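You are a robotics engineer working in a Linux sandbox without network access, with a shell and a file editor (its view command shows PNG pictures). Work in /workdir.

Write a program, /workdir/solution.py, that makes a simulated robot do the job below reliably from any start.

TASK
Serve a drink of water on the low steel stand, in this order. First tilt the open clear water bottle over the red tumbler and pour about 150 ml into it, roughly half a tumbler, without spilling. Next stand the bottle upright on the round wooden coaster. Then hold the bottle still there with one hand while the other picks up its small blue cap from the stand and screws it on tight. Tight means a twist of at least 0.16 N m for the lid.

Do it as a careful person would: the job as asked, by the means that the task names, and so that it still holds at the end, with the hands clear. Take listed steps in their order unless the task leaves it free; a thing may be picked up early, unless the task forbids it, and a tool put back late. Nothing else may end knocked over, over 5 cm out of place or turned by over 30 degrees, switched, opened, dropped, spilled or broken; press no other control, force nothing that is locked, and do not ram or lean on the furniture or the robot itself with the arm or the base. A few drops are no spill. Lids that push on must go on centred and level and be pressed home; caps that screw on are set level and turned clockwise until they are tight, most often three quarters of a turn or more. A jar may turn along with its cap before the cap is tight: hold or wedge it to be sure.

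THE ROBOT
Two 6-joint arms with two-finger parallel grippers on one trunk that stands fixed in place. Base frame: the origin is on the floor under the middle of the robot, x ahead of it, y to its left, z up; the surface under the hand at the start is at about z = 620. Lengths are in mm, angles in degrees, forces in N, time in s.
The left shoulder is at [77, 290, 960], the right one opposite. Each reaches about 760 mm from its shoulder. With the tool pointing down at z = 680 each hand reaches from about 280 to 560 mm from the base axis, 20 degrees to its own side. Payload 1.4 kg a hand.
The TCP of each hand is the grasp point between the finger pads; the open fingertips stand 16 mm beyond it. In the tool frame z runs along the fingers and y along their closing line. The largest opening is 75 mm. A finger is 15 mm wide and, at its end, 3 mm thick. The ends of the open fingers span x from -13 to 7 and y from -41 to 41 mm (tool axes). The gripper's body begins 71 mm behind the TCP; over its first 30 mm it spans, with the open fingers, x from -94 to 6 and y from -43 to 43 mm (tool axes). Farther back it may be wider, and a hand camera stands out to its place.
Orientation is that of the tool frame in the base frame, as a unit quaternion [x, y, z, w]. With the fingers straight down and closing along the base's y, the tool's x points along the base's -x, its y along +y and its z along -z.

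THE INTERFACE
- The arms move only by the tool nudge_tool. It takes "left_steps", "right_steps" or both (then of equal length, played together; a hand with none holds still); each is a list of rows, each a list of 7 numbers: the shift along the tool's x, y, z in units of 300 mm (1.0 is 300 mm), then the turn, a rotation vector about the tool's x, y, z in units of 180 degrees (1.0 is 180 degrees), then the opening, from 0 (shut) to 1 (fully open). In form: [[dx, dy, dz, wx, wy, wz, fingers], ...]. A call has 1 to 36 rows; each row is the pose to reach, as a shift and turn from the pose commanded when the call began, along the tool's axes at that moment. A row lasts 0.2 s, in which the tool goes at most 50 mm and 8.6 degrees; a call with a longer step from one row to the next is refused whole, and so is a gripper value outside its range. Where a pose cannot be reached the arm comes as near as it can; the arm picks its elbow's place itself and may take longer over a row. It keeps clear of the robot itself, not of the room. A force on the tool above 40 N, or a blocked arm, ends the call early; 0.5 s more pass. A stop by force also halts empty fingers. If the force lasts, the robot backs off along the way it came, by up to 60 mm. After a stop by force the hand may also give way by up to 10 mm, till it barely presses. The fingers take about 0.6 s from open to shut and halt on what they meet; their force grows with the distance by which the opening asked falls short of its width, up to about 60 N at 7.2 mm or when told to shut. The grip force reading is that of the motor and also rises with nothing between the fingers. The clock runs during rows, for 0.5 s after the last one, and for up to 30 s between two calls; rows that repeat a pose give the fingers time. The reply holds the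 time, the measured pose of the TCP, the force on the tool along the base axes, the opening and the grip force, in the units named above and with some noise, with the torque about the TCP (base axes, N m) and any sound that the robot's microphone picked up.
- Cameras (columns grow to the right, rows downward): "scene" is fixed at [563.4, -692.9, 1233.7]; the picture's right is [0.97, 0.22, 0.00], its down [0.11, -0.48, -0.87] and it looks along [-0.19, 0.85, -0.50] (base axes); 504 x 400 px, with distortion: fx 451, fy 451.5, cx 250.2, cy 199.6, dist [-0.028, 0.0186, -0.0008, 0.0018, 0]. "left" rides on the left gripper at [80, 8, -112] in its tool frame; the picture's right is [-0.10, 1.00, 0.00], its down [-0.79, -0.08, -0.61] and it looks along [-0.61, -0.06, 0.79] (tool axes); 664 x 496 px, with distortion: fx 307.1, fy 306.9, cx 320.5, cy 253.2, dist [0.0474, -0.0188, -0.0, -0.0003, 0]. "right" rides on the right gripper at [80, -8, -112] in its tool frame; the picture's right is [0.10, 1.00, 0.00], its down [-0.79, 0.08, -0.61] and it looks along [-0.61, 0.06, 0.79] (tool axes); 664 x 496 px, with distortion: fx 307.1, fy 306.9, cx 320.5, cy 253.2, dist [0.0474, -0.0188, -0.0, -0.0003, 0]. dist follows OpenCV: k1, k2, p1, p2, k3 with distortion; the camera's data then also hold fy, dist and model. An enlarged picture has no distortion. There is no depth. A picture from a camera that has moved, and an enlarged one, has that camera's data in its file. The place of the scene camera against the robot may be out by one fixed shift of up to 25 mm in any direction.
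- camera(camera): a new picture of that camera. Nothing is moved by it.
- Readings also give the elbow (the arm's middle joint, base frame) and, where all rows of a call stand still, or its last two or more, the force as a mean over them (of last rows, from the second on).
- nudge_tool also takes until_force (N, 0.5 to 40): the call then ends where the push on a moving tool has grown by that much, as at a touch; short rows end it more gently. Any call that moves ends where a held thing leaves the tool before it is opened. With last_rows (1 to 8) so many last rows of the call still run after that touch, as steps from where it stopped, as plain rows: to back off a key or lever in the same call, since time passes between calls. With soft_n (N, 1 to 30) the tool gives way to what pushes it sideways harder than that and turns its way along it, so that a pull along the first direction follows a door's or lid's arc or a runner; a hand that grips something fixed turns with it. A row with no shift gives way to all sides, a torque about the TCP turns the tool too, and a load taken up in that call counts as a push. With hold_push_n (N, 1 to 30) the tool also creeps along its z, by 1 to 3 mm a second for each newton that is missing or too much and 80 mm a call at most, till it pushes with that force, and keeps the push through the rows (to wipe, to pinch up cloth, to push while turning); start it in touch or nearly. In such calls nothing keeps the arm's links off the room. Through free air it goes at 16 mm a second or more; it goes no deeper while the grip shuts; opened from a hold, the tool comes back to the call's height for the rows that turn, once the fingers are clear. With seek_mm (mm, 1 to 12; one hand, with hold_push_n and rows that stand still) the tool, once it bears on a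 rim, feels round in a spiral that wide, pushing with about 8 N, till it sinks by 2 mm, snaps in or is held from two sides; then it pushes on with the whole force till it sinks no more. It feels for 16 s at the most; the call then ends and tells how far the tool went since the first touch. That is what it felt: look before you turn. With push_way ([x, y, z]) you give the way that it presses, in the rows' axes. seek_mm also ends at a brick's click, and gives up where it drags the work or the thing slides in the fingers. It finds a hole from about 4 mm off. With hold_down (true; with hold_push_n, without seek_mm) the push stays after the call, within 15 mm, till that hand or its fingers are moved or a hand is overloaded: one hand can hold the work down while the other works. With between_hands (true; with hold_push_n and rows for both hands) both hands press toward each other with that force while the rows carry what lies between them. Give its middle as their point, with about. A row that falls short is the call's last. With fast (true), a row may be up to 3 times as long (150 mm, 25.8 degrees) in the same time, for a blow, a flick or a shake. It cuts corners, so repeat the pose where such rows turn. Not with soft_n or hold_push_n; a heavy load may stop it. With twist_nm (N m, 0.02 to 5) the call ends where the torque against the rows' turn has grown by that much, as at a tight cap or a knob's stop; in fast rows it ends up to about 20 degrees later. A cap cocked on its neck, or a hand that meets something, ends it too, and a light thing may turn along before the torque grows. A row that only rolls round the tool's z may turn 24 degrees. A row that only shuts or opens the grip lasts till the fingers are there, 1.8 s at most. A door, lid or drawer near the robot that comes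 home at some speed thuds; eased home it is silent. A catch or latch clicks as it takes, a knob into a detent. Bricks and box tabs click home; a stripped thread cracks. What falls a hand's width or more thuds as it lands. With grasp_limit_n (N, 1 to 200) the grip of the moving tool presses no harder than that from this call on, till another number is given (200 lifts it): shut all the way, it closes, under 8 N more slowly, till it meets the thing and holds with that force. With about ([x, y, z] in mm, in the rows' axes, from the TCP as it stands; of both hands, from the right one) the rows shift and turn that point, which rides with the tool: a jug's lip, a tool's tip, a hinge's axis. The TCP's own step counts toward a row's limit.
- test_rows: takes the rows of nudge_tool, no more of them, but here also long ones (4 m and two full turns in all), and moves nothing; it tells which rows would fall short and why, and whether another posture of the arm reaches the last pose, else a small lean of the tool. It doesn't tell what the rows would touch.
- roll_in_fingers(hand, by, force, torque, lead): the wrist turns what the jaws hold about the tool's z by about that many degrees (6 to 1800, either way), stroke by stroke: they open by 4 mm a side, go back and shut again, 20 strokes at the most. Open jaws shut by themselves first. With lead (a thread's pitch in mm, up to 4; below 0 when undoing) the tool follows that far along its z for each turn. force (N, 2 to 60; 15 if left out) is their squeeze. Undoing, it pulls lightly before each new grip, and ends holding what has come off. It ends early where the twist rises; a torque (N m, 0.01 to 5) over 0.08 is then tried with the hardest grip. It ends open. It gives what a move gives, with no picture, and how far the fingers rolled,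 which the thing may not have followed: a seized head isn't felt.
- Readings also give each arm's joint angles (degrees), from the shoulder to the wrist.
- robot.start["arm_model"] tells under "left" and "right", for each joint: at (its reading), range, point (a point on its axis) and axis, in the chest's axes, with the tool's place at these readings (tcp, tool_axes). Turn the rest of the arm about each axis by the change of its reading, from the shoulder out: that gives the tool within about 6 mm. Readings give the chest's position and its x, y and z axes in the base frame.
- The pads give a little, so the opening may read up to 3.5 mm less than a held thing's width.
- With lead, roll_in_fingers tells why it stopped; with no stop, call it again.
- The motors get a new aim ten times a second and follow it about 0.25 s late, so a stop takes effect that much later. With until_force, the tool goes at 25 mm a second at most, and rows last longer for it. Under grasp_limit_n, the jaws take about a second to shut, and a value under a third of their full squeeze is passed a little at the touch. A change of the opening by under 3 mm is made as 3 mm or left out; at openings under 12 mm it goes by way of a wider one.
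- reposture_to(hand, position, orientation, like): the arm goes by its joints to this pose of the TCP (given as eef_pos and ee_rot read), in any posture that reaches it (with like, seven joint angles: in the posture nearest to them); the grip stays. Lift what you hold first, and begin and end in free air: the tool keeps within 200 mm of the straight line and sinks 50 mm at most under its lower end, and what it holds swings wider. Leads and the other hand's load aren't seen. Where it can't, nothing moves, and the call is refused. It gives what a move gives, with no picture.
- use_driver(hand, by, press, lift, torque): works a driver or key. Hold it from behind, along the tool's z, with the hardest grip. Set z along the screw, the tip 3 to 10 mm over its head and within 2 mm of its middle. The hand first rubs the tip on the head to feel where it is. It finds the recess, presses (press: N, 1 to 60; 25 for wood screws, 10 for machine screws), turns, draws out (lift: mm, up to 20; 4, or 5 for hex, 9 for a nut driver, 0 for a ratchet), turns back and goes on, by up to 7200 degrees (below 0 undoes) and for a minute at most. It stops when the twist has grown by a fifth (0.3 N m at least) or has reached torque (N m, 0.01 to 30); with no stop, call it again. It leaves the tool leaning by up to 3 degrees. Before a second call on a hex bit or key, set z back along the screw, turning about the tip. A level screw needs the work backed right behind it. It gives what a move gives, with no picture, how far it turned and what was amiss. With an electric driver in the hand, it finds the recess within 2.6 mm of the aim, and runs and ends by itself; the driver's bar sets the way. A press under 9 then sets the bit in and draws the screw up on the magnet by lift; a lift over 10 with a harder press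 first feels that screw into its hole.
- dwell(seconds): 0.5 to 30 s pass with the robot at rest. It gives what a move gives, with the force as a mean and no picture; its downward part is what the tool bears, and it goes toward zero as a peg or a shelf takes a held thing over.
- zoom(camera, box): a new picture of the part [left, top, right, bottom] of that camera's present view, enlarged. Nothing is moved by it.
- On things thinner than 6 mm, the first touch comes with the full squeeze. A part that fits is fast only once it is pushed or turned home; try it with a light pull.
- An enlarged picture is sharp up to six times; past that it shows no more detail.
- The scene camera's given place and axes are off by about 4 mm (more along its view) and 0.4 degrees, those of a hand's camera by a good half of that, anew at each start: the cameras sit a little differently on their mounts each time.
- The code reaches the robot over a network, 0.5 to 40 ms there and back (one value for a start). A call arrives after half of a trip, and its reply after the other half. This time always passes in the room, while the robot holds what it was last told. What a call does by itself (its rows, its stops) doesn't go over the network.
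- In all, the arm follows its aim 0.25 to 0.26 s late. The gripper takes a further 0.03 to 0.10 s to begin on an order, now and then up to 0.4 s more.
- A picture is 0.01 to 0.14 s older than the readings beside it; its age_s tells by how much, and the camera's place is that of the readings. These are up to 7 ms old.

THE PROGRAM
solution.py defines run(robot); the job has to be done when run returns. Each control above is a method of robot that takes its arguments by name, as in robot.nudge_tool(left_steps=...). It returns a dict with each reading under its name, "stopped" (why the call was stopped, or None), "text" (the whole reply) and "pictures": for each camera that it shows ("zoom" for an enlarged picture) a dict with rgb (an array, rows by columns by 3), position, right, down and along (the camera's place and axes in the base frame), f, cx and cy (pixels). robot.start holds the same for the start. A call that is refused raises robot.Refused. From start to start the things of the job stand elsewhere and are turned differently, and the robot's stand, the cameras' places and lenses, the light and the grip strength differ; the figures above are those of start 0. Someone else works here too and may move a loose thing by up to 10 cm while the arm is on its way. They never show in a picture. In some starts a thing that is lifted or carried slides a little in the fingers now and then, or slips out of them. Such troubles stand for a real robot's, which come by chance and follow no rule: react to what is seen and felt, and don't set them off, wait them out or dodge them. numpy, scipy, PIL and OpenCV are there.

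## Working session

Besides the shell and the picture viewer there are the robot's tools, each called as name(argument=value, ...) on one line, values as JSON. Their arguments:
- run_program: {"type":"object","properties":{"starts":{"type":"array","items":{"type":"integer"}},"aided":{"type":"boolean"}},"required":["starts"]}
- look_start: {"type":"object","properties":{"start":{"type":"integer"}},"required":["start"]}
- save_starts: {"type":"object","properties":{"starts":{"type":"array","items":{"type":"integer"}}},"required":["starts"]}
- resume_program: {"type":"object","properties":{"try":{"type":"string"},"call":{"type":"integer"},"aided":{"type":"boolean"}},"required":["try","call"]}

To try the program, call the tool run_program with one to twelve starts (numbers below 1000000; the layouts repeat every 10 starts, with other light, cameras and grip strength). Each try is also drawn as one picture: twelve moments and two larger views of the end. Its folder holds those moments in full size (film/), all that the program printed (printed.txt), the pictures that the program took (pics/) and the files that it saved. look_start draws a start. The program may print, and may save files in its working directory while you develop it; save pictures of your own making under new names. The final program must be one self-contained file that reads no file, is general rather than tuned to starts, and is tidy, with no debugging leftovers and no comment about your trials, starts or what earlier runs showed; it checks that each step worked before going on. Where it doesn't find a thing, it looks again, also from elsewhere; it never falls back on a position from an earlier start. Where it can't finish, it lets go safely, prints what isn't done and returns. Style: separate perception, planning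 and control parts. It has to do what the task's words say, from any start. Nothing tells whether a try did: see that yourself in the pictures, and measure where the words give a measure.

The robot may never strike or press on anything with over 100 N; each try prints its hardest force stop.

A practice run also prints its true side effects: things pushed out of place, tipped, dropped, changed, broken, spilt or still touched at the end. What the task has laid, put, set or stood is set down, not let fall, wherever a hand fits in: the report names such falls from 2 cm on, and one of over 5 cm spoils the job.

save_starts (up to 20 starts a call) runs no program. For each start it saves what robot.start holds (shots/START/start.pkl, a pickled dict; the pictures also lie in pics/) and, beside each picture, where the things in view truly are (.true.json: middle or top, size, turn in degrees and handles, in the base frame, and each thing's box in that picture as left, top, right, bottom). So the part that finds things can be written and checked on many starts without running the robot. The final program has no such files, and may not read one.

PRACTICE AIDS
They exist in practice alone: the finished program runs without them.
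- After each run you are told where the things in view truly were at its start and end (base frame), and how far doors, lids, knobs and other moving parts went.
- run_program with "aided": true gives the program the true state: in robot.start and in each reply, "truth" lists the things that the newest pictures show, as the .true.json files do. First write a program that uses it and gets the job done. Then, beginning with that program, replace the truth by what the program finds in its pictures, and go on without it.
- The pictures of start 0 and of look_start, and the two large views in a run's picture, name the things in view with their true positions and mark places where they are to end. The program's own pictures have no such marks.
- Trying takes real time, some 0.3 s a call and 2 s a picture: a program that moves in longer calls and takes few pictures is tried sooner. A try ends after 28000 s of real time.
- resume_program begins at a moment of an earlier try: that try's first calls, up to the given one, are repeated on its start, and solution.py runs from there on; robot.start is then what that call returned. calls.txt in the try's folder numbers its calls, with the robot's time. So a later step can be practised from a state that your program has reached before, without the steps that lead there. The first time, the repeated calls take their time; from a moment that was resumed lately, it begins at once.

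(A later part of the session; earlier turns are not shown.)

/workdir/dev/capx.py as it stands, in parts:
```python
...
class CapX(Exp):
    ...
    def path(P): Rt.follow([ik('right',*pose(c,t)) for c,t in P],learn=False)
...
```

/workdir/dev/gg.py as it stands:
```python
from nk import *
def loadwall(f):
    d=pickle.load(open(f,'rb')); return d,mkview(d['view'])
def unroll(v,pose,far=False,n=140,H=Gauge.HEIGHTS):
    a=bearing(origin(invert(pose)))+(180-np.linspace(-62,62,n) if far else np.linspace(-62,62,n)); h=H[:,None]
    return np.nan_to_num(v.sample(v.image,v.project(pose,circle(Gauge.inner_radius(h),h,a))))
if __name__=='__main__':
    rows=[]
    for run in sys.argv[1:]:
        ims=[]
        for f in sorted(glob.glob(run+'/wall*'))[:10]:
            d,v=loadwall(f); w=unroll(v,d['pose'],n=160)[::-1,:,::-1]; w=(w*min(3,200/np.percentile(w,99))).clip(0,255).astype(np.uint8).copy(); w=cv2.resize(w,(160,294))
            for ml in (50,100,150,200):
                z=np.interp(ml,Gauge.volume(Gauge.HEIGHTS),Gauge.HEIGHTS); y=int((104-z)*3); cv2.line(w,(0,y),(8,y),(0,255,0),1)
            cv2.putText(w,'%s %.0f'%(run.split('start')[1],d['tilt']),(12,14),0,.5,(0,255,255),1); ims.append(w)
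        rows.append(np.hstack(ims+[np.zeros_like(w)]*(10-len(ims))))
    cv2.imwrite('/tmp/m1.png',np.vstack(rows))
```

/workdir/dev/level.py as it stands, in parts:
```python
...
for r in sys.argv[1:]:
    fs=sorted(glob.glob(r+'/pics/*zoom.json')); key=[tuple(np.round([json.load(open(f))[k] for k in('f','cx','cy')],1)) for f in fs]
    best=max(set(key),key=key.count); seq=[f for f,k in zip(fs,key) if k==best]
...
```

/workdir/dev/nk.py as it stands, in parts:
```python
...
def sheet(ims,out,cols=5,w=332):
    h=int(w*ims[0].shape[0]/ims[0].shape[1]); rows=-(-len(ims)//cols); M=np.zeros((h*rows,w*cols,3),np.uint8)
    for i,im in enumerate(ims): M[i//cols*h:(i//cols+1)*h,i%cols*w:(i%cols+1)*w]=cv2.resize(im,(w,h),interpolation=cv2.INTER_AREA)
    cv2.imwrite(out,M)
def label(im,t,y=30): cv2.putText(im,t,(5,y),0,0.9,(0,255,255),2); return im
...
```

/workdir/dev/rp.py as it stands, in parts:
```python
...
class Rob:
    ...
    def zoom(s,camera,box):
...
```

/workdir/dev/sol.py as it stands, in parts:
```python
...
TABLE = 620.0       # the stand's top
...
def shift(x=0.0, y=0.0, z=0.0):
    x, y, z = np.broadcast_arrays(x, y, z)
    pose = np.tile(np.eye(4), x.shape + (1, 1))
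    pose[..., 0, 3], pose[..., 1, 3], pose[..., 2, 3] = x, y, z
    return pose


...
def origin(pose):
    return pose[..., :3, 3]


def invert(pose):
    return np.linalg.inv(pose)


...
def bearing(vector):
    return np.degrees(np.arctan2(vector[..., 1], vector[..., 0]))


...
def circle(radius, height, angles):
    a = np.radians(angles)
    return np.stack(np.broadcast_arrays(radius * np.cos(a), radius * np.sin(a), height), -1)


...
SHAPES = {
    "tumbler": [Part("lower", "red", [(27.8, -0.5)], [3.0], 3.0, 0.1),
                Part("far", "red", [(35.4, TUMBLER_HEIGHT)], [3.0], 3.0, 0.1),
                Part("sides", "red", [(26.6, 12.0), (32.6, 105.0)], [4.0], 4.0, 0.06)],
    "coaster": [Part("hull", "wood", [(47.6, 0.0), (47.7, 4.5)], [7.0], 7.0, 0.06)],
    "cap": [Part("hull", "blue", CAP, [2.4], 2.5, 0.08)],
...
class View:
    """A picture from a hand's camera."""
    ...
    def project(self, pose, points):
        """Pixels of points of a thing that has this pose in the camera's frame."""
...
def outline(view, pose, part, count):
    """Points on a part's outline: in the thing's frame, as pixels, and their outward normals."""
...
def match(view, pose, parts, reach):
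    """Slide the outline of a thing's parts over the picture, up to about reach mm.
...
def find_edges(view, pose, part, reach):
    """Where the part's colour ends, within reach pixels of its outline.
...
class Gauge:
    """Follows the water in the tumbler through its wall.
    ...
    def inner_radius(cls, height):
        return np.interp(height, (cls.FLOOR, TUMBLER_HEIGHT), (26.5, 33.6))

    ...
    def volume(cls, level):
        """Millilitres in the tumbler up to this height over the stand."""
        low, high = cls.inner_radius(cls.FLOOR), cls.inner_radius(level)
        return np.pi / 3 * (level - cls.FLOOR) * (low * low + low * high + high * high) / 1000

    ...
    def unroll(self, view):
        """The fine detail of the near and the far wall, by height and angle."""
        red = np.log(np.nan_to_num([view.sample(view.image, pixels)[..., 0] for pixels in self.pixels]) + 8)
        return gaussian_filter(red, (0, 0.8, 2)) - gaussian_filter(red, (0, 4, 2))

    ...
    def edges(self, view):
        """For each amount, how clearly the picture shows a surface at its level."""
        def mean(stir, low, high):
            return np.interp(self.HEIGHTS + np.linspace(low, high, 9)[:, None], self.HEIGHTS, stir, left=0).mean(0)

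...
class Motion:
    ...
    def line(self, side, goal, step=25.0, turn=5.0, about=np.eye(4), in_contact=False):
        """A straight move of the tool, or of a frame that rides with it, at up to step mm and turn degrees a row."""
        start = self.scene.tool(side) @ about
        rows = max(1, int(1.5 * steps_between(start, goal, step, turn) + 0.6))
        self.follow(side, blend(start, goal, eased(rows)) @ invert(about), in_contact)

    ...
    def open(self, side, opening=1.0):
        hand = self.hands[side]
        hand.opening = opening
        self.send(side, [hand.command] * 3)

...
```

```bash
cd /workdir/dev; cat rp.py | head -40; echo ----; cat gv2.py | head -60; echo ---; cat hook.py
```

```text
from nk import *
class Hd:
    def __init__(s,side,j): s.arm=Arm(side); s.joints=j; s.pose=s.arm.forward(j); s.width=75
def scene_of(d):
    sc=Scene({k:Hd(k,j) for k,j in d['joints'].items()})
    sc.mean,sc.cov,sc.anchor,sc.holder,sc.last_joints=d['mean'].copy(),d['cov'].copy(),dict(d['anchor']),dict(d['holder']),dict(d['last']); return sc
class Rob:
    """replays the wide picture; zooms come from the saved ones when they match, else from the wide one"""
    def __init__(s,d): s.p=[dict(p,rgb=cv2.imdecode(p['rgb'],1)) for p in d['pics']]; s.used=[]
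    def camera(s,camera): s.used.append(s.p[0]); return dict(pictures={camera:s.p[0]})
    def zoom(s,camera,box):
        w=s.p[0]; c=np.array([(box[0]+box[2])/2-w['cx'],(box[1]+box[3])/2-w['cy']])/w['f']; f=w['f']*664/(box[2]-box[0])
        best=None
        for p in s.p[1:]:
            c2=np.array([332-p['cx'],248-p['cy']])/p['f']
            e=length(c-c2)*p['f']/200+abs(np.log(f/p['f']))*2
            if e<0.8 and (best is None or e<best[0]): best=(e,p)
        if best: p=best[1]
        else:
            K=np.array([[w['f'],0,w['cx']-.5],[0,w.get('fy',w['f']),w['cy']-.5],[0,0,1]]); cx,cy=332-c[0]*f,248-c[1]*f
            mx,my=cv2.initUndistortRectifyMap(K,np.array(w['dist']),None,np.array([[f,0,cx-.5],[0,f,cy-.5],[0,0,1]]),(664,496),cv2.CV_32FC1)
            p={k:w[k] for k in('position','right','down','along')}; p.update(rgb=cv2.remap(w['rgb'],mx,my,cv2.INTER_CUBIC),f=f,cx=cx,cy=cy)
        s.used.append(p); return dict(pictures=dict(zoom=p))
_H={'bottle':106.5,'tumbler':57.5,'coaster':2.2,'cap':6.3}
def replay(f):
    d=pickle.load(open(f,'rb')); sc=scene_of(d); rob=Rob(d); ey=Eyes(rob,sc); seen=ey.look(d['side'],*d['a'],**d['k'])
    err={n:transform(sc.pose(n),[(0,0,_H[n])])[0]-d['truth'][n]['centre'] for n in seen if n in d['truth']}
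    return d,sc,rob,seen,err
if __name__=='__main__':
    ims=[]
    for f in sys.argv[1:]:
        d,sc,rob,seen,err=replay(f); print(f,err,{n:np.sqrt(np.diag(sc.cov)[sc.slot[n]]) for n in seen})
        for p in rob.used: ims.append(label(draw(sc,View(p,d['side'],sc.hands[d['side']].pose),seen),f.split('/')[-1][:-4]))
    sheet(ims,'/tmp/m1.png',min(3,len(ims)),600)
----
from gg import *
rows=[]
for run in sys.argv[1:]:
    ims=[]; p0=None
    am=[l.split()[-1] for l in open(run+'/log.txt') if l[6:].startswith('pour')]
    for i,f in enumerate(sorted(glob.glob(run+'/wall*'))):
        d,v=loadwall(f); p0=d['pose'] if p0 is None else p0
        w=unroll(v,p0,n=80,H=np.arange(6,104,.25))[::-1,:,::-1]; w=cv2.resize(w,(56,196)); w=w[...,2]; w=((w/np.median(w)-1)*500+128).clip(0,255).astype(np.uint8); w=cv2.cvtColor(w,cv2.COLOR_GRAY2BGR)
        for ml in (50,100,150,200):
            z=np.interp(ml,Gauge.volume(Gauge.HEIGHTS),Gauge.HEIGHTS); y=int((104-z)*2); cv2.line(w,(0,y),(6,y),(0,255,0),1)
        cv2.putText(w,'%.1f'%d['tilt'],(10,14),0,.4,(0,255,255),1); ims.append(w)
    cv2.putText(ims[0],run.split('start')[1],(10,44),0,.6,(0,0,255),2)
    rows.append(ims)
n=max(map(len,rows))
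cv2.imwrite('/tmp/m1.png',np.vstack([np.hstack(r+[np.zeros_like(r[0])]*(n-len(r))) for r in rows]))
---
# ---- development hook ----
import traceback
np.set_printoptions(precision=1,suppress=True,linewidth=200)
_LOG=open('log.txt','w'); _J={}
def _f(x):
    if isinstance(x,(float,np.floating)): return '%.2f'%x
    if isinstance(x,list): return '['+' '.join(map(_f,x))+']'
    return str(x)
def note(*a): print('%5.0f'%_J.get('t',0),*map(_f,a),file=_LOG,flush=True)
_NM={'water bottle':'bottle','tumbler':'tumbler','coaster':'coaster','lid':'cap'}
def _truth(r):
    for t in r.get('truth',[]):
        n=_NM.get(t['name'])
        if n:
            ref=_J.setdefault('ref',{}).setdefault(n,t['centre'])
            if n not in _J['job'].scene.holder and length(np.subtract(ref,t['centre']))>1.5: note('MOVED',n,np.subtract(t['centre'],ref),'tilt',t['tilt']); _J['ref'][n]=t['centre']
            if n in _J['job'].scene.holder: _J['ref'][n]=t['centre']
            _J['truth'][n]=t
class _Spy:
    def __init__(s,r): s._r=r; s.start=r.start; s.Refused=r.Refused; _J['n']=0; _J['truth']={}
    def __getattr__(s,k):
        f=getattr(s._r,k)
        def g(**kw):
            r=f(**kw); _J['n']+=1; _J['t']=r.get('time_s',_J.get('t',0)); _truth(r)
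            if r.get('stopped'): note('STOP',k,r['stopped'],'|',r['text'][:300].replace('\n',' '))
            elif k!='camera' and k!='zoom' and ('sound' in r['text'] or 'short' in r['text']): note('TEXT',[l for l in r['text'].split('\n') if 'sound' in l or 'short' in l])
            return r
        return g
def _wrap(cls,name,after):
    f=getattr(cls,name)
    def g(self,*a,**k):
        r=f(self,*a,**k); after(self,r,*a,**k); return r
    setattr(cls,name,g)
_H={'bottle':106.5,'tumbler':57.5,'coaster':2.2,'cap':6.3}
def _state(sc,names):
    out=[]
    for n in THINGS:
        if n in names and n in sc.anchor:
            c=transform(sc.pose(n),[(0,0,_H[n])])[0]; t=_J['truth'].get(n)
            out.append(n[:3]+(str(np.rint(c-t['centre']).astype(int)) if t else str(np.rint(c).astype(int)))+('%s/%.0f'%(t['tilt'] if t else '',lean(sc.pose(n))) if n in sc.holder else ''))
    return ' '.join(out)
import pickle
def _snap(sc): return dict(mean=sc.mean.copy(),cov=sc.cov.copy(),anchor=dict(sc.anchor),holder=dict(sc.holder),joints={k:h.joints for k,h in sc.hands.items()},last=dict(sc.last_joints))
_lk=Eyes.look
def _look(self,side,*a,**k):
    sc=self.scene; snap=_snap(sc); _J['pics']=[]; r=_lk(self,side,*a,**k); bad=any(n not in r for n in k.get('closely',()) if n not in sc.holder)
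    for n in r:
        t=_J['truth'].get(n)
        if t: bad|=length(transform(sc.pose(n),[(0,0,_H[n])])[0]-t['centre'])>9 or abs(lean(sc.pose(n))-t['tilt'])>3
    note('  look#%d'%_J['n'],side[0],_state(sc,r),'miss:'+','.join(n[:3] for n in k.get('names',THINGS) if n not in r),sc.error(side,sc.OFFSETS)[3:],sc.error(side,sc.PLAY)[3:5],'BAD' if bad else '')
    _dump('look',side=side,a=a,k=k,pics=[dict(p,rgb=cv2.imencode('.png',p['rgb'])[1]) for p in _J['pics']],truth=dict(_J['truth']),**snap)
    return r
Eyes.look=_look
_wrap(Eyes,'look_at_neck',lambda s,r,*a,**k: note('   at neck#%d'%_J['n'],_state(s.scene,['bottle','cap'])) if r else note('  NECK MISSED'))
_G='top rim rack arm coa tum bot cap trunk jt'.split()
_wrap(Planner,'choose',lambda s,b,slack,d,what: note('plan',what,[int(x) for x in b],','.join('%s%.0f'%(g,x) for g,x in zip(_G,slack[b]) if x<20)))
_wrap(Motion,'shut',lambda s,w,side,f: note('shut',side,s.hands[side].width))
import pickle
def _dump(tag,**d):
    pickle.dump(d,open('%s_%03d.pkl'%(tag,_J['n']),'wb'))
def _lite(v): return dict(side=v.side,rgb=v.rgb,focal=v.focal,centre=v.centre,distortion=v.distortion,mount=v.mount)
_vi=View.__init__
def _vinit(s,p,side,t): _vi(s,p,side,t); s.rgb=p['rgb']; _J['view']=s; _J.setdefault('pics',[]).append(p)
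View.__init__=_vinit
_fn=Eyes.fit_neck
def _fit_neck(s,view,seated):
    d=dict(view=_lite(view),seated=seated,truth=dict(_J['truth']),**_snap(s.scene))
    r=_fn(s,view,seated); _dump('neck',ok=r,**d); return r
Eyes.fit_neck=_fit_neck
_wrap(Gauge,'unroll',lambda s,r,v: _dump('wall',view=_lite(_J['view']),pose=s.eyes.scene.in_view(_J['view'],'tumbler'),tilt=lean(s.eyes.scene.pose('bottle')),t=_J['t'],truth=dict(_J['truth'])))
def _after_pour(s,r):
    g=s.gauge
    if g.box and not _J.get('final'):
        _J['final']=1; e=g.edges(s.eyes.picture('right',g.box)); k=(g.AMOUNTS>100)&(g.AMOUNTS<200); note('FINAL',g.amount,g.AMOUNTS[k][e[k].argmax()],e[k].max())
_wrap(Job,'pour',_after_pour)
def run(robot):
    try: _J['job']=Job(_Spy(robot)); _J['job'].run(); note('END')
    except Exception as e: note(traceback.format_exc()); print('FAILED',repr(e))
```

```bash
cd /workdir/dev; cat > gseq.py <<'EOF'
"""All gauge pictures of a clean run, with ticks and the edge score of each."""
from rp import *
import json,os
from PIL import Image
from scipy.optimize import least_squares
def load(f):
    p=json.load(open(f)); p['rgb']=np.array(Image.open(f[:-4]+'png').convert('RGB')); return p
TUM={0:(622,100),1:(604,41),2:(671,116),3:(701,43),4:(610,56),5:(747,146),6:(656,59),7:(731,185),8:(430,133),9:(650,216)}
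def series(r):
    fs=sorted(glob.glob(r+'/pics/*zoom.json')); key=[tuple(np.round([json.load(open(f))[k] for k in('f','cx','cy')],1)) for f in fs]
    best=max(set(key),key=key.count); seq=[f for f,k in zip(fs,key) if k==best]
    return [load(f) for f in seq],seq
def fitpose(r,p):
    v=View(p,'right',np.eye(4)); S=int(r.rstrip('/').split('start')[-1])%10
    base=invert(v.mount)@shift(*TUM[S],TABLE); pose=base
    _,marks=match(v,pose,SHAPES['tumbler'],35); pts,px=map(np.array,zip(*marks))
    P=lambda x: base@shift(*x)
    x=least_squares(lambda x: np.append((v.project(P(x),pts)-px).ravel(),x/20),np.zeros(3)).x
    for reach in (25,12,6,4):
        E=[find_edges(v,P(x),part,reach)[:3] for part in SHAPES['tumbler']]
        x=least_squares(lambda x: np.hstack([((v.project(P(x),a)-b)*n).sum(-1) for a,b,n in E if len(a)]),x,loss='soft_l1').x
    return P(x)
def ticked(p,pose):
    v=View(p,'right',np.eye(4)); im=p['rgb'][...,::-1].astype(np.float32); im=(255*np.clip(im/np.percentile(im[150:350,280:380],99),0,1)**0.8).astype(np.uint8).copy()
    eye=bearing(origin(invert(pose))); H=Gauge.HEIGHTS
    for ml in (50,100,150,200):
        h=np.interp(ml,Gauge.volume(H),H)
        for sgn in (-1,1):
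            q=v.project(pose,circle(np.array([37,44.]),h,eye+sgn*90)).astype(int); cv2.line(im,tuple(q[0]),tuple(q[1]),(0,255,0) if ml==150 else (255,200,0),2)
    c=v.project(pose,[(0,0,57)])[0].astype(int); return np.pad(im,((200,200),(200,200),(0,0)))[c[1]-40:c[1]+440,c[0]+20:c[0]+380][::-1,::-1].copy()
def gauge_for(pics,pose):
    g=Gauge(None,'right'); v=View(pics[0],'right',np.eye(4)); heights=g.HEIGHTS[:,None]; g.pose=pose
    angles=bearing(origin(invert(pose)))+np.linspace(-50,50,96)
    g.pixels=[v.project(pose,circle(g.inner_radius(heights),heights,angles+b)) for b in (0,180)]; g.walls=[g.unroll(v)]; return g
if __name__=='__main__':
    r=sys.argv[1]; pics,seq=series(r); pose=fitpose(r,pics[-1]); g=gauge_for(pics,pose); ims=[label(ticked(pics[0],pose),'0')]
    for i,p in enumerate(pics[1:],1):
        e=g.edges(View(p,'right',np.eye(4))); k=g.AMOUNTS>0; a=g.AMOUNTS[k]; e=e[k]
        pk=[j for j in range(1,len(e)-1) if e[j]>e[j-1] and e[j]>=e[j+1]]; pk=sorted(pk,key=lambda j:-e[j])[:3]
        print(i,os.path.basename(seq[i]),[(int(a[j]),round(e[j],2)) for j in pk]); ims.append(label(ticked(p,pose),str(i)))
    sheet(ims,'/tmp/m1.png',5,300)
EOF
python3 gseq.py ../runs/052_start3125
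```

```text
1 091_zoom.json [(27, np.float64(1.28)), (76, np.float64(0.55)), (198, np.float64(0.17))]
2 096_zoom.json [(33, np.float64(1.7)), (9, np.float64(0.67)), (63, np.float64(0.48))]
3 100_zoom.json [(46, np.float64(1.51)), (36, np.float64(1.48)), (9, np.float64(1.11))]
4 105_zoom.json [(59, np.float64(2.59)), (11, np.float64(0.94)), (89, np.float64(0.42))]
5 109_zoom.json [(67, np.float64(2.04)), (35, np.float64(0.6)), (112, np.float64(0.39))]
6 114_zoom.json [(86, np.float64(1.96)), (66, np.float64(0.89)), (108, np.float64(0.12))]
7 118_zoom.json [(98, np.float64(1.47)), (84, np.float64(1.24)), (14, np.float64(0.28))]
8 123_zoom.json [(112, np.float64(2.66)), (12, np.float64(0.69)), (85, np.float64(0.23))]
9 127_zoom.json [(127, np.float64(2.49)), (12, np.float64(0.54)), (87, np.float64(0.43))]
10 132_zoom.json [(133, np.float64(2.5)), (11, np.float64(0.81)), (88, np.float64(0.41))]
11 136_zoom.json [(147, np.float64(2.75)), (114, np.float64(0.78)), (15, np.float64(0.59))]
12 141_zoom.json [(162, np.float64(2.1)), (17, np.float64(0.79)), (138, np.float64(0.7))]
13 145_zoom.json [(172, np.float64(1.75)), (12, np.float64(0.67)), (122, np.float64(0.28))]
14 150_zoom.json [(178, np.float64(2.74)), (13, np.float64(0.65)), (148, np.float64(0.1))]
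```

View /tmp/m1.png

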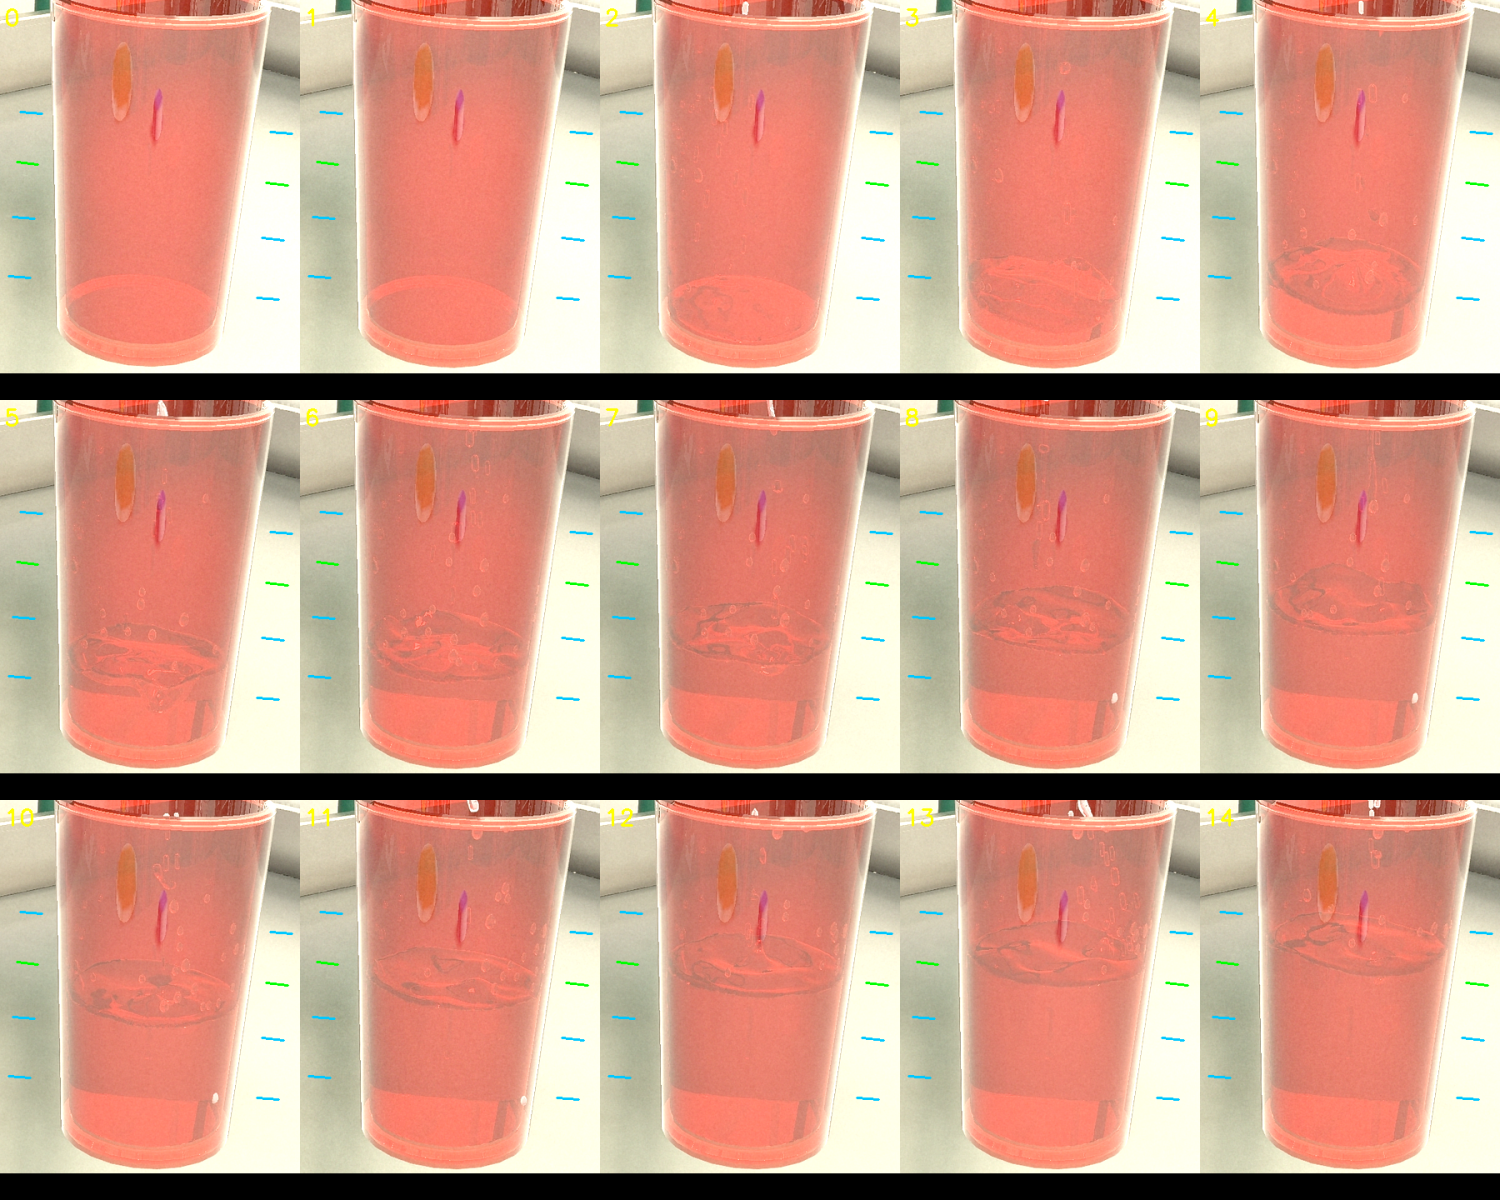

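```bash
cd /workdir/dev; cat > level.py <<'EOF'
"""Last gauge picture of each run, with the fitted outline and ticks for 100/150/200 ml (best of several starts of the fit)."""
from gseq import *
def bestpose(r,p):
    v=View(p,'right',np.eye(4)); S=int(r.rstrip('/').split('start')[-1])%10
    base=invert(v.mount)@shift(*TUM[S],TABLE); P=lambda x: base@shift(*x); mid=[(0,0,57)]; out=[]
    for dy in (-40,-20,0,20,40):
        x=least_squares(lambda x: np.append(v.project(P(x),mid).ravel()-v.size/2-(0,dy),x/20),np.zeros(3)).x
        for reach in (20,12,6,4):
            E=[find_edges(v,P(x),part,reach)[:3] for part in SHAPES['tumbler']]
            if sum(len(e[0]) for e in E)<5: break
            x=least_squares(lambda x: np.hstack([((v.project(P(x),a)-b)*n).sum(-1) for a,b,n in E if len(a)]),x,loss='soft_l1').x
        out.append((np.mean([find_edges(v,P(x),part,3)[3] for part in SHAPES['tumbler']]),P(x)))
    return max(out,key=lambda o:o[0])
def outlined(p,pose):
    v=View(p,'right',np.eye(4)); p=dict(p,rgb=p['rgb'].copy())
    for part in SHAPES['tumbler']:
        for q in outline(v,pose,part,48)[1]: cv2.circle(p['rgb'],tuple(int(t) for t in q),2,(0,0,120),-1)
    return ticked(p,pose)
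if __name__=='__main__':
    ims=[]
    for r in sys.argv[1:]:
        pics,_=series(r); share,pose=bestpose(r,pics[-1]); g=gauge_for(pics,pose)
        for p in pics[1:]: e=g.edges(View(p,'right',np.eye(4)))
        k=g.AMOUNTS>40; name=r.split('start')[-1]; print(name,'fit %.2f'%share,'surface at %d ml'%g.AMOUNTS[k][e[k].argmax()])
        ims.append(label(outlined(pics[-1],pose),name))
        if len(sys.argv)==2: ims.append(label(outlined(pics[-1],fitpose(r,pics[-1])),'old fit'))
    sheet(ims,'/tmp/m1.png',5,330)
EOF
python3 level.py ../runs/052_start3125
```

```text
3125 fit 0.54 surface at 143 ml
```

View /tmp/m1.png

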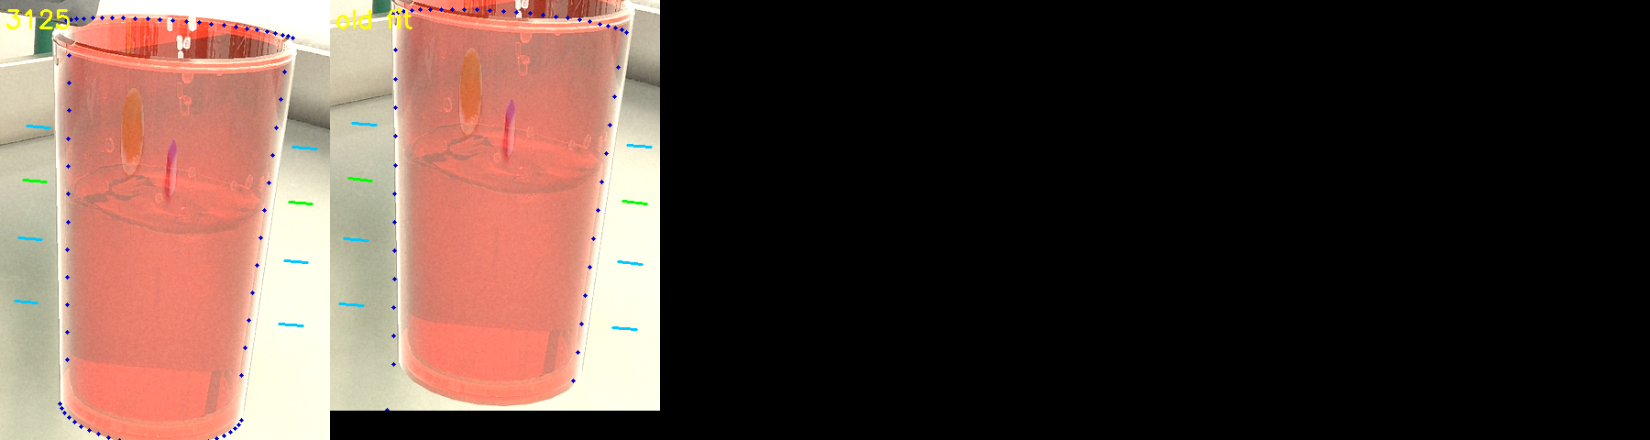

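run_program(starts=[60100,61211,3012,63433,3174,65655,66766,67877,68988,69099])

```text
start 60100: the program ran to its end; ended at 299 s after 303 calls; force stops 0; side effects: none; picture: runs/053_start60100/film.png
truly, at the start (base frame, mm): water bottle middle [407.0, 92.0, 726.0], turned -17.0 degrees; tumbler middle [622.0, 100.0, 678.0], turned -149.0 degrees; coaster middle [440.0, -56.0, 622.0], turned -19.0 degrees; lid middle [500.0, -220.0, 626.0], turned 0.0 degrees
truly, at the end (base frame, mm): water bottle middle [441.0, -53.0, 731.0], turned -34.0 degrees; tumbler middle [622.0, 100.0, 678.0], turned -149.0 degrees; coaster middle [440.0, -54.0, 622.0], turned -19.0 degrees; lid middle [441.0, -53.0, 835.0], turned 173.0 degrees
The tumbler holds about 148 ml.
Done: the water is poured, and the bottle stands on the coaster with its cap tight.

start 61211: the program ran to its end; ended at 276 s after 292 calls; force stops 0; side effects: none; picture: runs/053_start61211/film.png
truly, at the start (base frame, mm): water bottle middle [665.0, 140.0, 726.0], turned 143.0 degrees; tumbler middle [604.0, 41.0, 678.0], turned -93.0 degrees; coaster middle [453.0, -114.0, 622.0], turned 15.0 degrees; lid middle [564.0, -120.0, 626.0], turned 0.0 degrees
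truly, at the end (base frame, mm): water bottle middle [450.0, -112.0, 731.0], turned 98.0 degrees; tumbler middle [604.0, 41.0, 678.0], turned -93.0 degrees; coaster middle [452.0, -114.0, 622.0], turned 15.0 degrees; lid middle [450.0, -112.0, 835.0], turned 123.0 degrees
The tumbler holds about 157 ml.
Done: the water is poured, and the bottle stands on the coaster with its cap tight.

start 3012: the program ran to its end; ended at 277 s after 279 calls; force stops 0; side effects: none; picture: runs/053_start3012/film.png
truly, at the start (base frame, mm): water bottle middle [607.0, 301.0, 726.0], turned -9.0 degrees; tumbler middle [671.0, 116.0, 678.0], turned -64.0 degrees; coaster middle [502.0, 140.0, 622.0], turned 167.0 degrees; lid middle [550.0, -85.0, 626.0], turned 0.0 degrees
truly, at the end (base frame, mm): water bottle middle [498.0, 139.0, 731.0], turned -74.0 degrees; tumbler middle [671.0, 116.0, 678.0], turned -64.0 degrees; coaster middle [499.0, 140.0, 622.0], turned 166.0 degrees; lid middle [498.0, 139.0, 835.0], turned 133.0 degrees
The tumbler holds about 146 ml.
Done: the water is poured, and the bottle stands on the coaster with its cap tight.

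start 63433: the program ran to its end; ended at 338 s after 329 calls; force stops 0; side effects: none; picture: runs/053_start63433/film.png
truly, at the start (base frame, mm): water bottle middle [516.0, 154.0, 726.0], turned 179.0 degrees; tumbler middle [701.0, 43.0, 678.0], turned 167.0 degrees; coaster middle [422.0, -67.0, 622.0], turned -86.0 degrees; lid middle [609.0, -120.0, 626.0], turned 0.0 degrees
truly, at the end (base frame, mm): water bottle middle [423.0, -66.0, 731.0], turned 128.0 degrees; tumbler middle [701.0, 43.0, 678.0], turned 167.0 degrees; coaster middle [422.0, -67.0, 622.0], turned -86.0 degrees; lid middle [423.0, -66.0, 835.0], turned -172.0 degrees
The tumbler holds about 154 ml.
Done: the water is poured, and the bottle stands on the coaster with its cap tight.

start 3174: the program ran to its end; ended at 278 s after 291 calls; force stops 0; side effects: none; picture: runs/053_start3174/film.png
truly, at the start (base frame, mm): water bottle middle [623.0, 301.0, 726.0], turned -1.0 degrees; tumbler middle [610.0, 56.0, 678.0], turned 94.0 degrees; coaster middle [531.0, -70.0, 622.0], turned 23.0 degrees
truly, at the end (base frame, mm): water bottle middle [534.0, -66.0, 731.0], turned -67.0 degrees; tumbler middle [610.0, 56.0, 678.0], turned 94.0 degrees; coaster middle [533.0, -69.0, 622.0], turned 23.0 degrees; lid middle [534.0, -66.0, 835.0], turned 174.0 degrees
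The tumbler holds about 149 ml.
Done: the water is poured, and the bottle stands on the coaster with its cap tight.

start 65655: the program ran to its end; ended at 299 s after 303 calls; force stops 0; side effects: none; picture: runs/053_start65655/film.png
truly, at the start (base frame, mm): water bottle middle [489.0, 311.0, 726.0], turned -123.0 degrees; tumbler middle [747.0, 146.0, 678.0], turned 66.0 degrees; coaster middle [490.0, 110.0, 622.0], turned -76.0 degrees
truly, at the end (base frame, mm): water bottle middle [493.0, 111.0, 731.0], turned 84.0 degrees; tumbler middle [747.0, 146.0, 678.0], turned 66.0 degrees; coaster middle [492.0, 110.0, 622.0], turned -76.0 degrees; lid middle [493.0, 111.0, 835.0], turned 150.0 degrees
The tumbler holds about 149 ml.
Done: the water is poured, and the bottle stands on the coaster with its cap tight.

start 66766: the program ran to its end; ended at 271 s after 280 calls; force stops 0; side effects: none; picture: runs/053_start66766/film.png
truly, at the start (base frame, mm): water bottle middle [681.0, 161.0, 726.0], turned -70.0 degrees; tumbler middle [656.0, 59.0, 678.0], turned -169.0 degrees; coaster middle [557.0, -75.0, 622.0], turned -157.0 degrees
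truly, at the end (base frame, mm): water bottle middle [558.0, -74.0, 731.0], turned -94.0 degrees; tumbler middle [656.0, 59.0, 678.0], turned -169.0 degrees; coaster middle [558.0, -74.0, 622.0], turned -157.0 degrees; lid middle [558.0, -74.0, 835.0], turned 155.0 degrees
The tumbler holds about 148 ml.
Done: the water is poured, and the bottle stands on the coaster with its cap tight.

start 67877: the program ran to its end; ended at 279 s after 283 calls; force stops 0; side effects: none; picture: runs/053_start67877/film.png
truly, at the start (base frame, mm): water bottle middle [554.0, 206.0, 726.0], turned -1.0 degrees; tumbler middle [731.0, 185.0, 678.0], turned 133.0 degrees; coaster middle [606.0, 47.0, 622.0], turned 55.0 degrees; lid middle [550.0, -82.0, 626.0], turned 0.0 degrees
truly, at the end (base frame, mm): water bottle middle [609.0, 50.0, 731.0], turned -54.0 degrees; tumbler middle [731.0, 185.0, 678.0], turned 133.0 degrees; coaster middle [606.0, 48.0, 622.0], turned 55.0 degrees; lid middle [609.0, 50.0, 835.0], turned 115.0 degrees
The tumbler holds about 145 ml.
Done: the water is poured, and the bottle stands on the coaster with its cap tight.

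start 68988: the program ran to its end; ended at 411 s after 433 calls; force stops 0; side effects: none; picture: runs/053_start68988/film.png
truly, at the start (base frame, mm): water bottle middle [393.0, 237.0, 726.0], turned -14.0 degrees; tumbler middle [430.0, 133.0, 678.0], turned -18.0 degrees; coaster middle [383.0, -23.0, 622.0], turned 170.0 degrees; lid middle [443.0, -170.0, 626.0], turned 0.0 degrees
truly, at the end (base frame, mm): water bottle middle [380.0, -22.0, 731.0], turned -38.0 degrees; tumbler middle [430.0, 133.0, 678.0], turned -18.0 degrees; coaster middle [381.0, -23.0, 622.0], turned 170.0 degrees; lid middle [380.0, -22.0, 835.0], turned 149.0 degrees
Trying again: the bottle has slid in the fingers.
The tumbler holds about 146 ml.
Trying again: the left arm was stopped: stopped in row 6 (left hand): the held thing left the tool; the commanded pose is now the measured one.
Done: the water is poured, and the bottle stands on the coaster with its cap tight.

start 69099: the program ran to its end; ended at 298 s after 309 calls; force stops 0; side effects: none; picture: runs/053_start69099/film.png
truly, at the start (base frame, mm): water bottle middle [564.0, 117.0, 726.0], turned -1.0 degrees; tumbler middle [650.0, 216.0, 678.0], turned -44.0 degrees; coaster middle [442.0, -10.0, 622.0], turned 31.0 degrees; lid middle [550.0, -105.0, 626.0], turned 0.0 degrees
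truly, at the end (base frame, mm): water bottle middle [443.0, -6.0, 731.0], turned -36.0 degrees; tumbler middle [650.0, 216.0, 678.0], turned -44.0 degrees; coaster middle [443.0, -8.0, 622.0], turned 31.0 degrees; lid middle [443.0, -6.0, 835.0], turned 172.0 degrees
Trying again: the left arm was stopped: stopped in row 3 (left hand): the held thing left the tool; the commanded pose is now the measured one.
The tumbler holds about 149 ml.
Done: the water is poured, and the bottle stands on the coaster with its cap tight.
```

```bash
cd /workdir; cmp solution.py final_v3.py && echo same; cd dev; python3 level.py ../runs/053_start*; cat ../runs/053_start68988/printed.txt; ls ../runs/053_start68988
```

```text
same
3012 fit 0.57 surface at 150 ml
3174 fit 0.54 surface at 152 ml
60100 fit 0.54 surface at 152 ml
61211 fit 0.49 surface at 153 ml
63433 fit 0.56 surface at 142 ml
65655 fit 0.43 surface at 144 ml
66766 fit 0.51 surface at 153 ml
67877 fit 0.53 surface at 158 ml
68988 fit 0.50 surface at 130 ml
69099 fit 0.33 surface at 149 ml
Trying again: the bottle has slid in the fingers.
The tumbler holds about 146 ml.
Trying again: the left arm was stopped: stopped in row 6 (left hand): the held thing left the tool; the commanded pose is now the measured one.
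Done: the water is poured, and the bottle stands on the coaster with its cap tight.
calls.txt
film
film.png
pics
printed.txt
solution.py
```

View /workdir/runs/053_start68988/film.png

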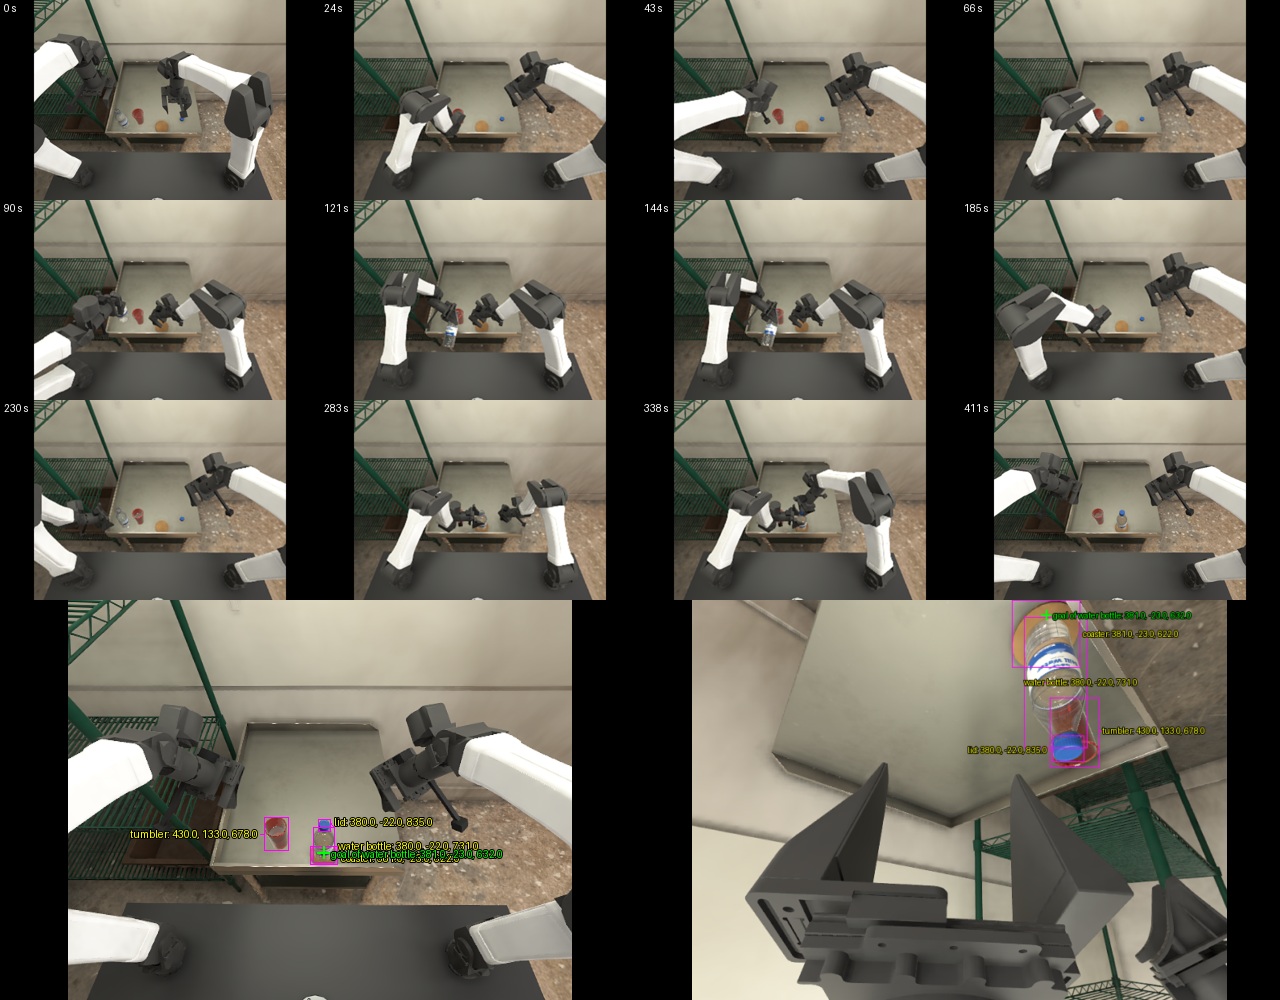

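View /tmp/m1.png

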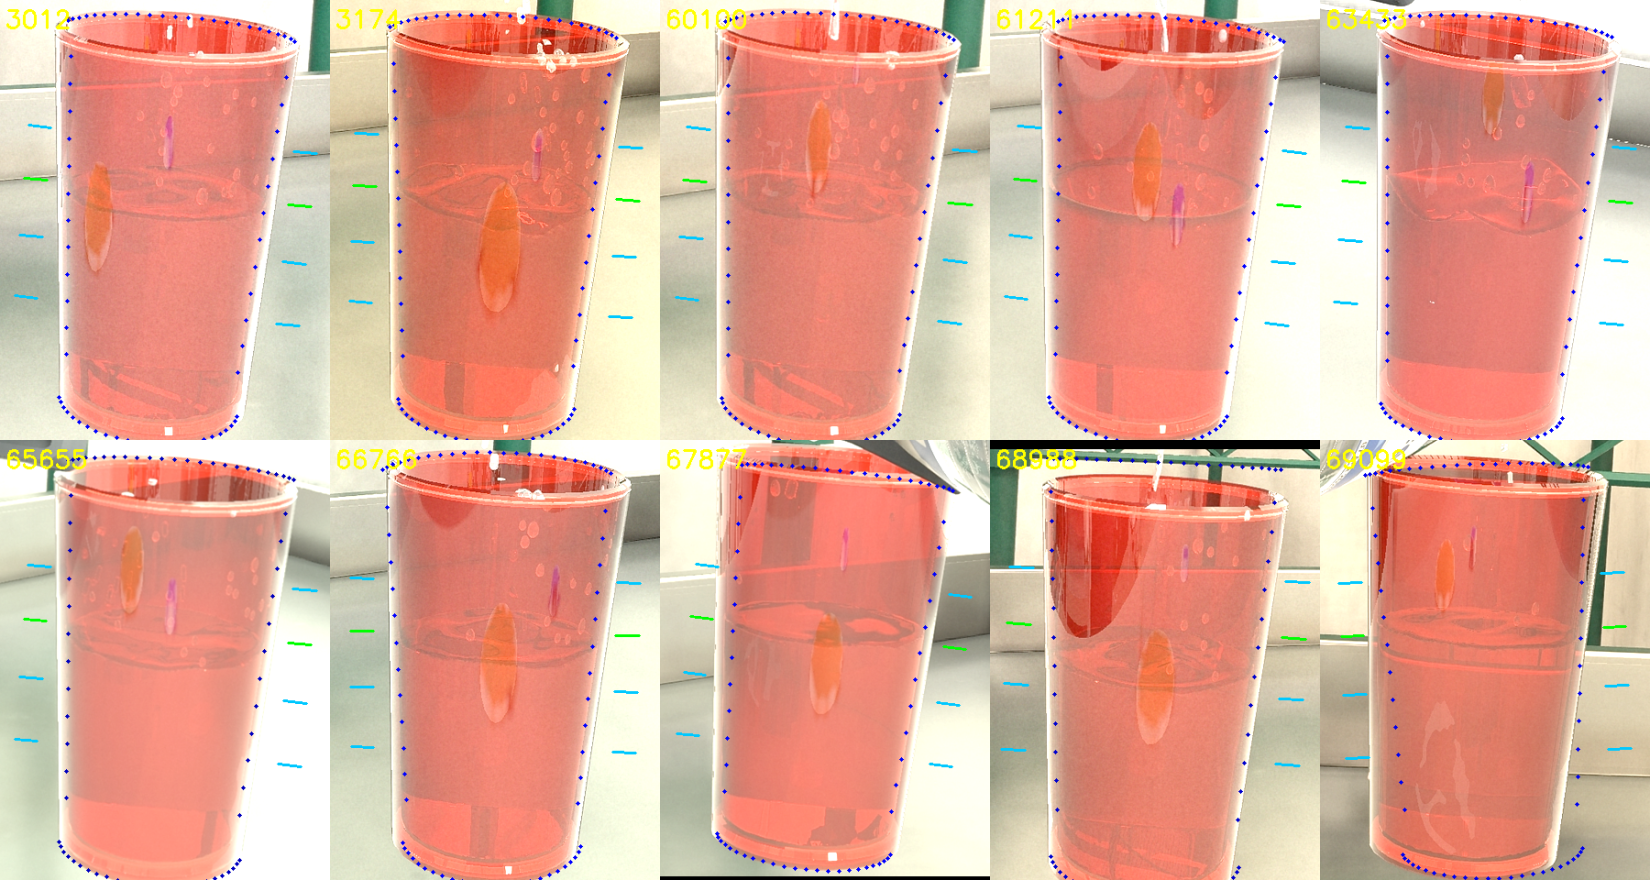

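```bash
cd /workdir; for s in 68988 69099; do echo == $s; grep -n reposture runs/053_start$s/calls.txt; done; awk '$2>150 && $2<250' runs/053_start68988/calls.txt | awk '{printf "%s:%s:%s ", $1,$2,substr($4,1,3)}'; echo; ls runs/053_start68988/pics/*left.png | xargs -n1 basename | tr '\n' ' '; echo; awk '$2>15 && $2<60' runs/053_start69099/calls.txt | awk '{printf "%s:%s:%s ", $1,$2,substr($4,1,3)}'; echo; ls runs/053_start69099/pics/*left.png | xargs -n1 basename | head -20 | tr '\n' ' '; cat dev/mont.py
```

```text
== 68988
249:249 213.2 s reposture_to
== 69099
37:37 27.6 s reposture_to
194:150.1:nud 195:151.6:dwe 196:151.7:cam 197:151.7:zoo 198:152.7:nud 199:154.2:dwe 200:154.2:cam 201:154.3:zoo 202:158.7:nud 203:163.6:nud 204:163.7:cam 205:166.9:nud 206:171.3:nud 207:175.3:nud 208:175.3:cam 209:177.5:nud 210:178.2:nud 211:178.9:nud 212:180.3:nud 213:181.1:nud 214:182.2:nud 215:184.5:nud 216:185.7:nud 217:187.6:nud 218:194.2:nud 219:194.9:nud 220:194.9:cam 221:195.2:zoo 222:195.2:zoo 223:197.3:nud 224:197.4:cam 225:197.6:zoo 226:197.6:zoo 227:199.0:nud 228:199.0:cam 229:199.2:zoo 230:199.3:zoo 231:200.7:nud 232:201.5:nud 233:201.5:cam 234:201.7:zoo 235:201.8:zoo 236:203.2:nud 237:203.2:cam 238:203.5:zoo 239:203.6:zoo 240:204.8:nud 241:205.5:nud 242:207.5:nud 243:207.5:cam 244:208.5:nud 245:209.2:nud 246:210.3:nud 247:210.3:cam 248:212.5:nud 249:213.2:rep 250:213.9:nud 251:215.3:nud 252:217.7:nud 253:218.4:nud 254:218.4:cam 255:219.7:nud 256:223.2:nud 257:223.3:cam 258:223.6:zoo 259:223.6:zoo 260:225.5:nud 261:226.3:nud 262:226.3:cam 263:226.5:zoo 264:226.6:zoo 265:228.0:nud 266:228.7:nud 267:229.6:nud 268:229.7:cam 269:229.8:zoo 270:229.9:zoo 271:231.3:nud 272:232.1:nud 273:232.8:nud 274:232.8:cam 275:233.0:zoo 276:233.0:zoo 277:234.2:nud 278:234.3:cam 279:234.6:zoo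 280:234.7:zoo 281:235.9:nud 282:236.6:nud 283:237.3:nud 284:239.3:nud 285:239.3:cam 286:240.1:nud 287:240.8:nud 288:241.9:nud 289:241.9:cam 290:243.7:nud 291:243.8:cam 292:248.9:nud 293:248.9:cam 294:249.0:zoo 
000_left.png 006_left.png 010_left.png 014_left.png 021_left.png 026_left.png 030_left.png 037_left.png 042_left.png 044_left.png 050_left.png 054_left.png 055_left.png 059_left.png 071_left.png 077_left.png 081_left.png 085_left.png 092_left.png 099_left.png 103_left.png 106_left.png 112_left.png 118_left.png 123_left.png 127_left.png 132_left.png 136_left.png 140_left.png 147_left.png 153_left.png 162_left.png 166_left.png 171_left.png 175_left.png 180_left.png 184_left.png 188_left.png 193_left.png 197_left.png 201_left.png 206_left.png 210_left.png 214_left.png 219_left.png 223_left.png 228_left.png 233_left.png 247_left.png 251_left.png 255_left.png 260_left.png 264_left.png 271_left.png 275_left.png 286_left.png 291_left.png 298_left.png 304_left.png 308_left.png 315_left.png 320_left.png 322_left.png 329_left.png 335_left.png 345_left.png 349_left.png 
17:15.5:nud 18:15.5:cam 19:15.6:zoo 20:15.6:zoo 21:17.2:nud 22:18.0:nud 23:18.0:cam 24:18.1:zoo 25:18.1:zoo 26:19.5:nud 27:19.5:cam 28:19.8:zoo 29:19.9:zoo 30:21.1:nud 31:21.8:nud 32:23.7:nud 33:23.7:cam 34:24.5:nud 35:25.2:nud 36:26.8:nud 37:27.6:rep 38:28.3:nud 39:29.8:nud 40:32.1:nud 41:33.0:nud 42:33.0:cam 43:34.4:nud 44:38.3:nud 45:38.3:cam 46:38.6:zoo 47:38.6:zoo 48:40.4:nud 49:40.4:cam 50:40.5:zoo 51:40.5:zoo 52:41.9:nud 53:42.6:nud 54:42.6:cam 55:42.7:zoo 56:42.7:zoo 57:44.1:nud 58:44.1:cam 59:44.2:zoo 60:44.2:zoo 61:45.4:nud 62:46.1:nud 63:46.1:cam 64:46.5:zoo 65:46.5:zoo 66:47.7:nud 67:48.4:nud 68:50.3:nud 69:50.3:cam 70:51.1:nud 71:51.8:nud 72:52.9:nud 73:52.9:cam 74:54.7:nud 75:54.7:cam 76:59.0:nud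 77:59.0:cam 78:59.1:zoo 
000_left.png 006_left.png 009_left.png 016_left.png 020_left.png 026_left.png 030_left.png 037_left.png 051_left.png 055_left.png 060_left.png 065_left.png 070_left.png 077_left.png 081_left.png 083_left.png 089_left.png 096_left.png 102_left.png 108_left.png import sys
from PIL import Image, ImageDraw
# usage: mont.py out cols width files...
out,cols,w=sys.argv[1],int(sys.argv[2]),int(sys.argv[3]); fs=sys.argv[4:]
h=int(w*0.76); rows=(len(fs)+cols-1)//cols
M=Image.new('RGB',(w*cols,h*rows))
for i,f in enumerate(fs):
    im=Image.open(f).convert('RGB'); s=min(w/im.width,h/im.height); im=im.resize((int(im.width*s),int(im.height*s)),Image.LANCZOS)
    ImageDraw.Draw(im).text((3,3),'/'.join(f.split('/')[-3::2]),fill=(255,255,0))
    M.paste(im,((i%cols)*w,(i//cols)*h))
M.save(out)xargs: basename: terminated by signal 13
```

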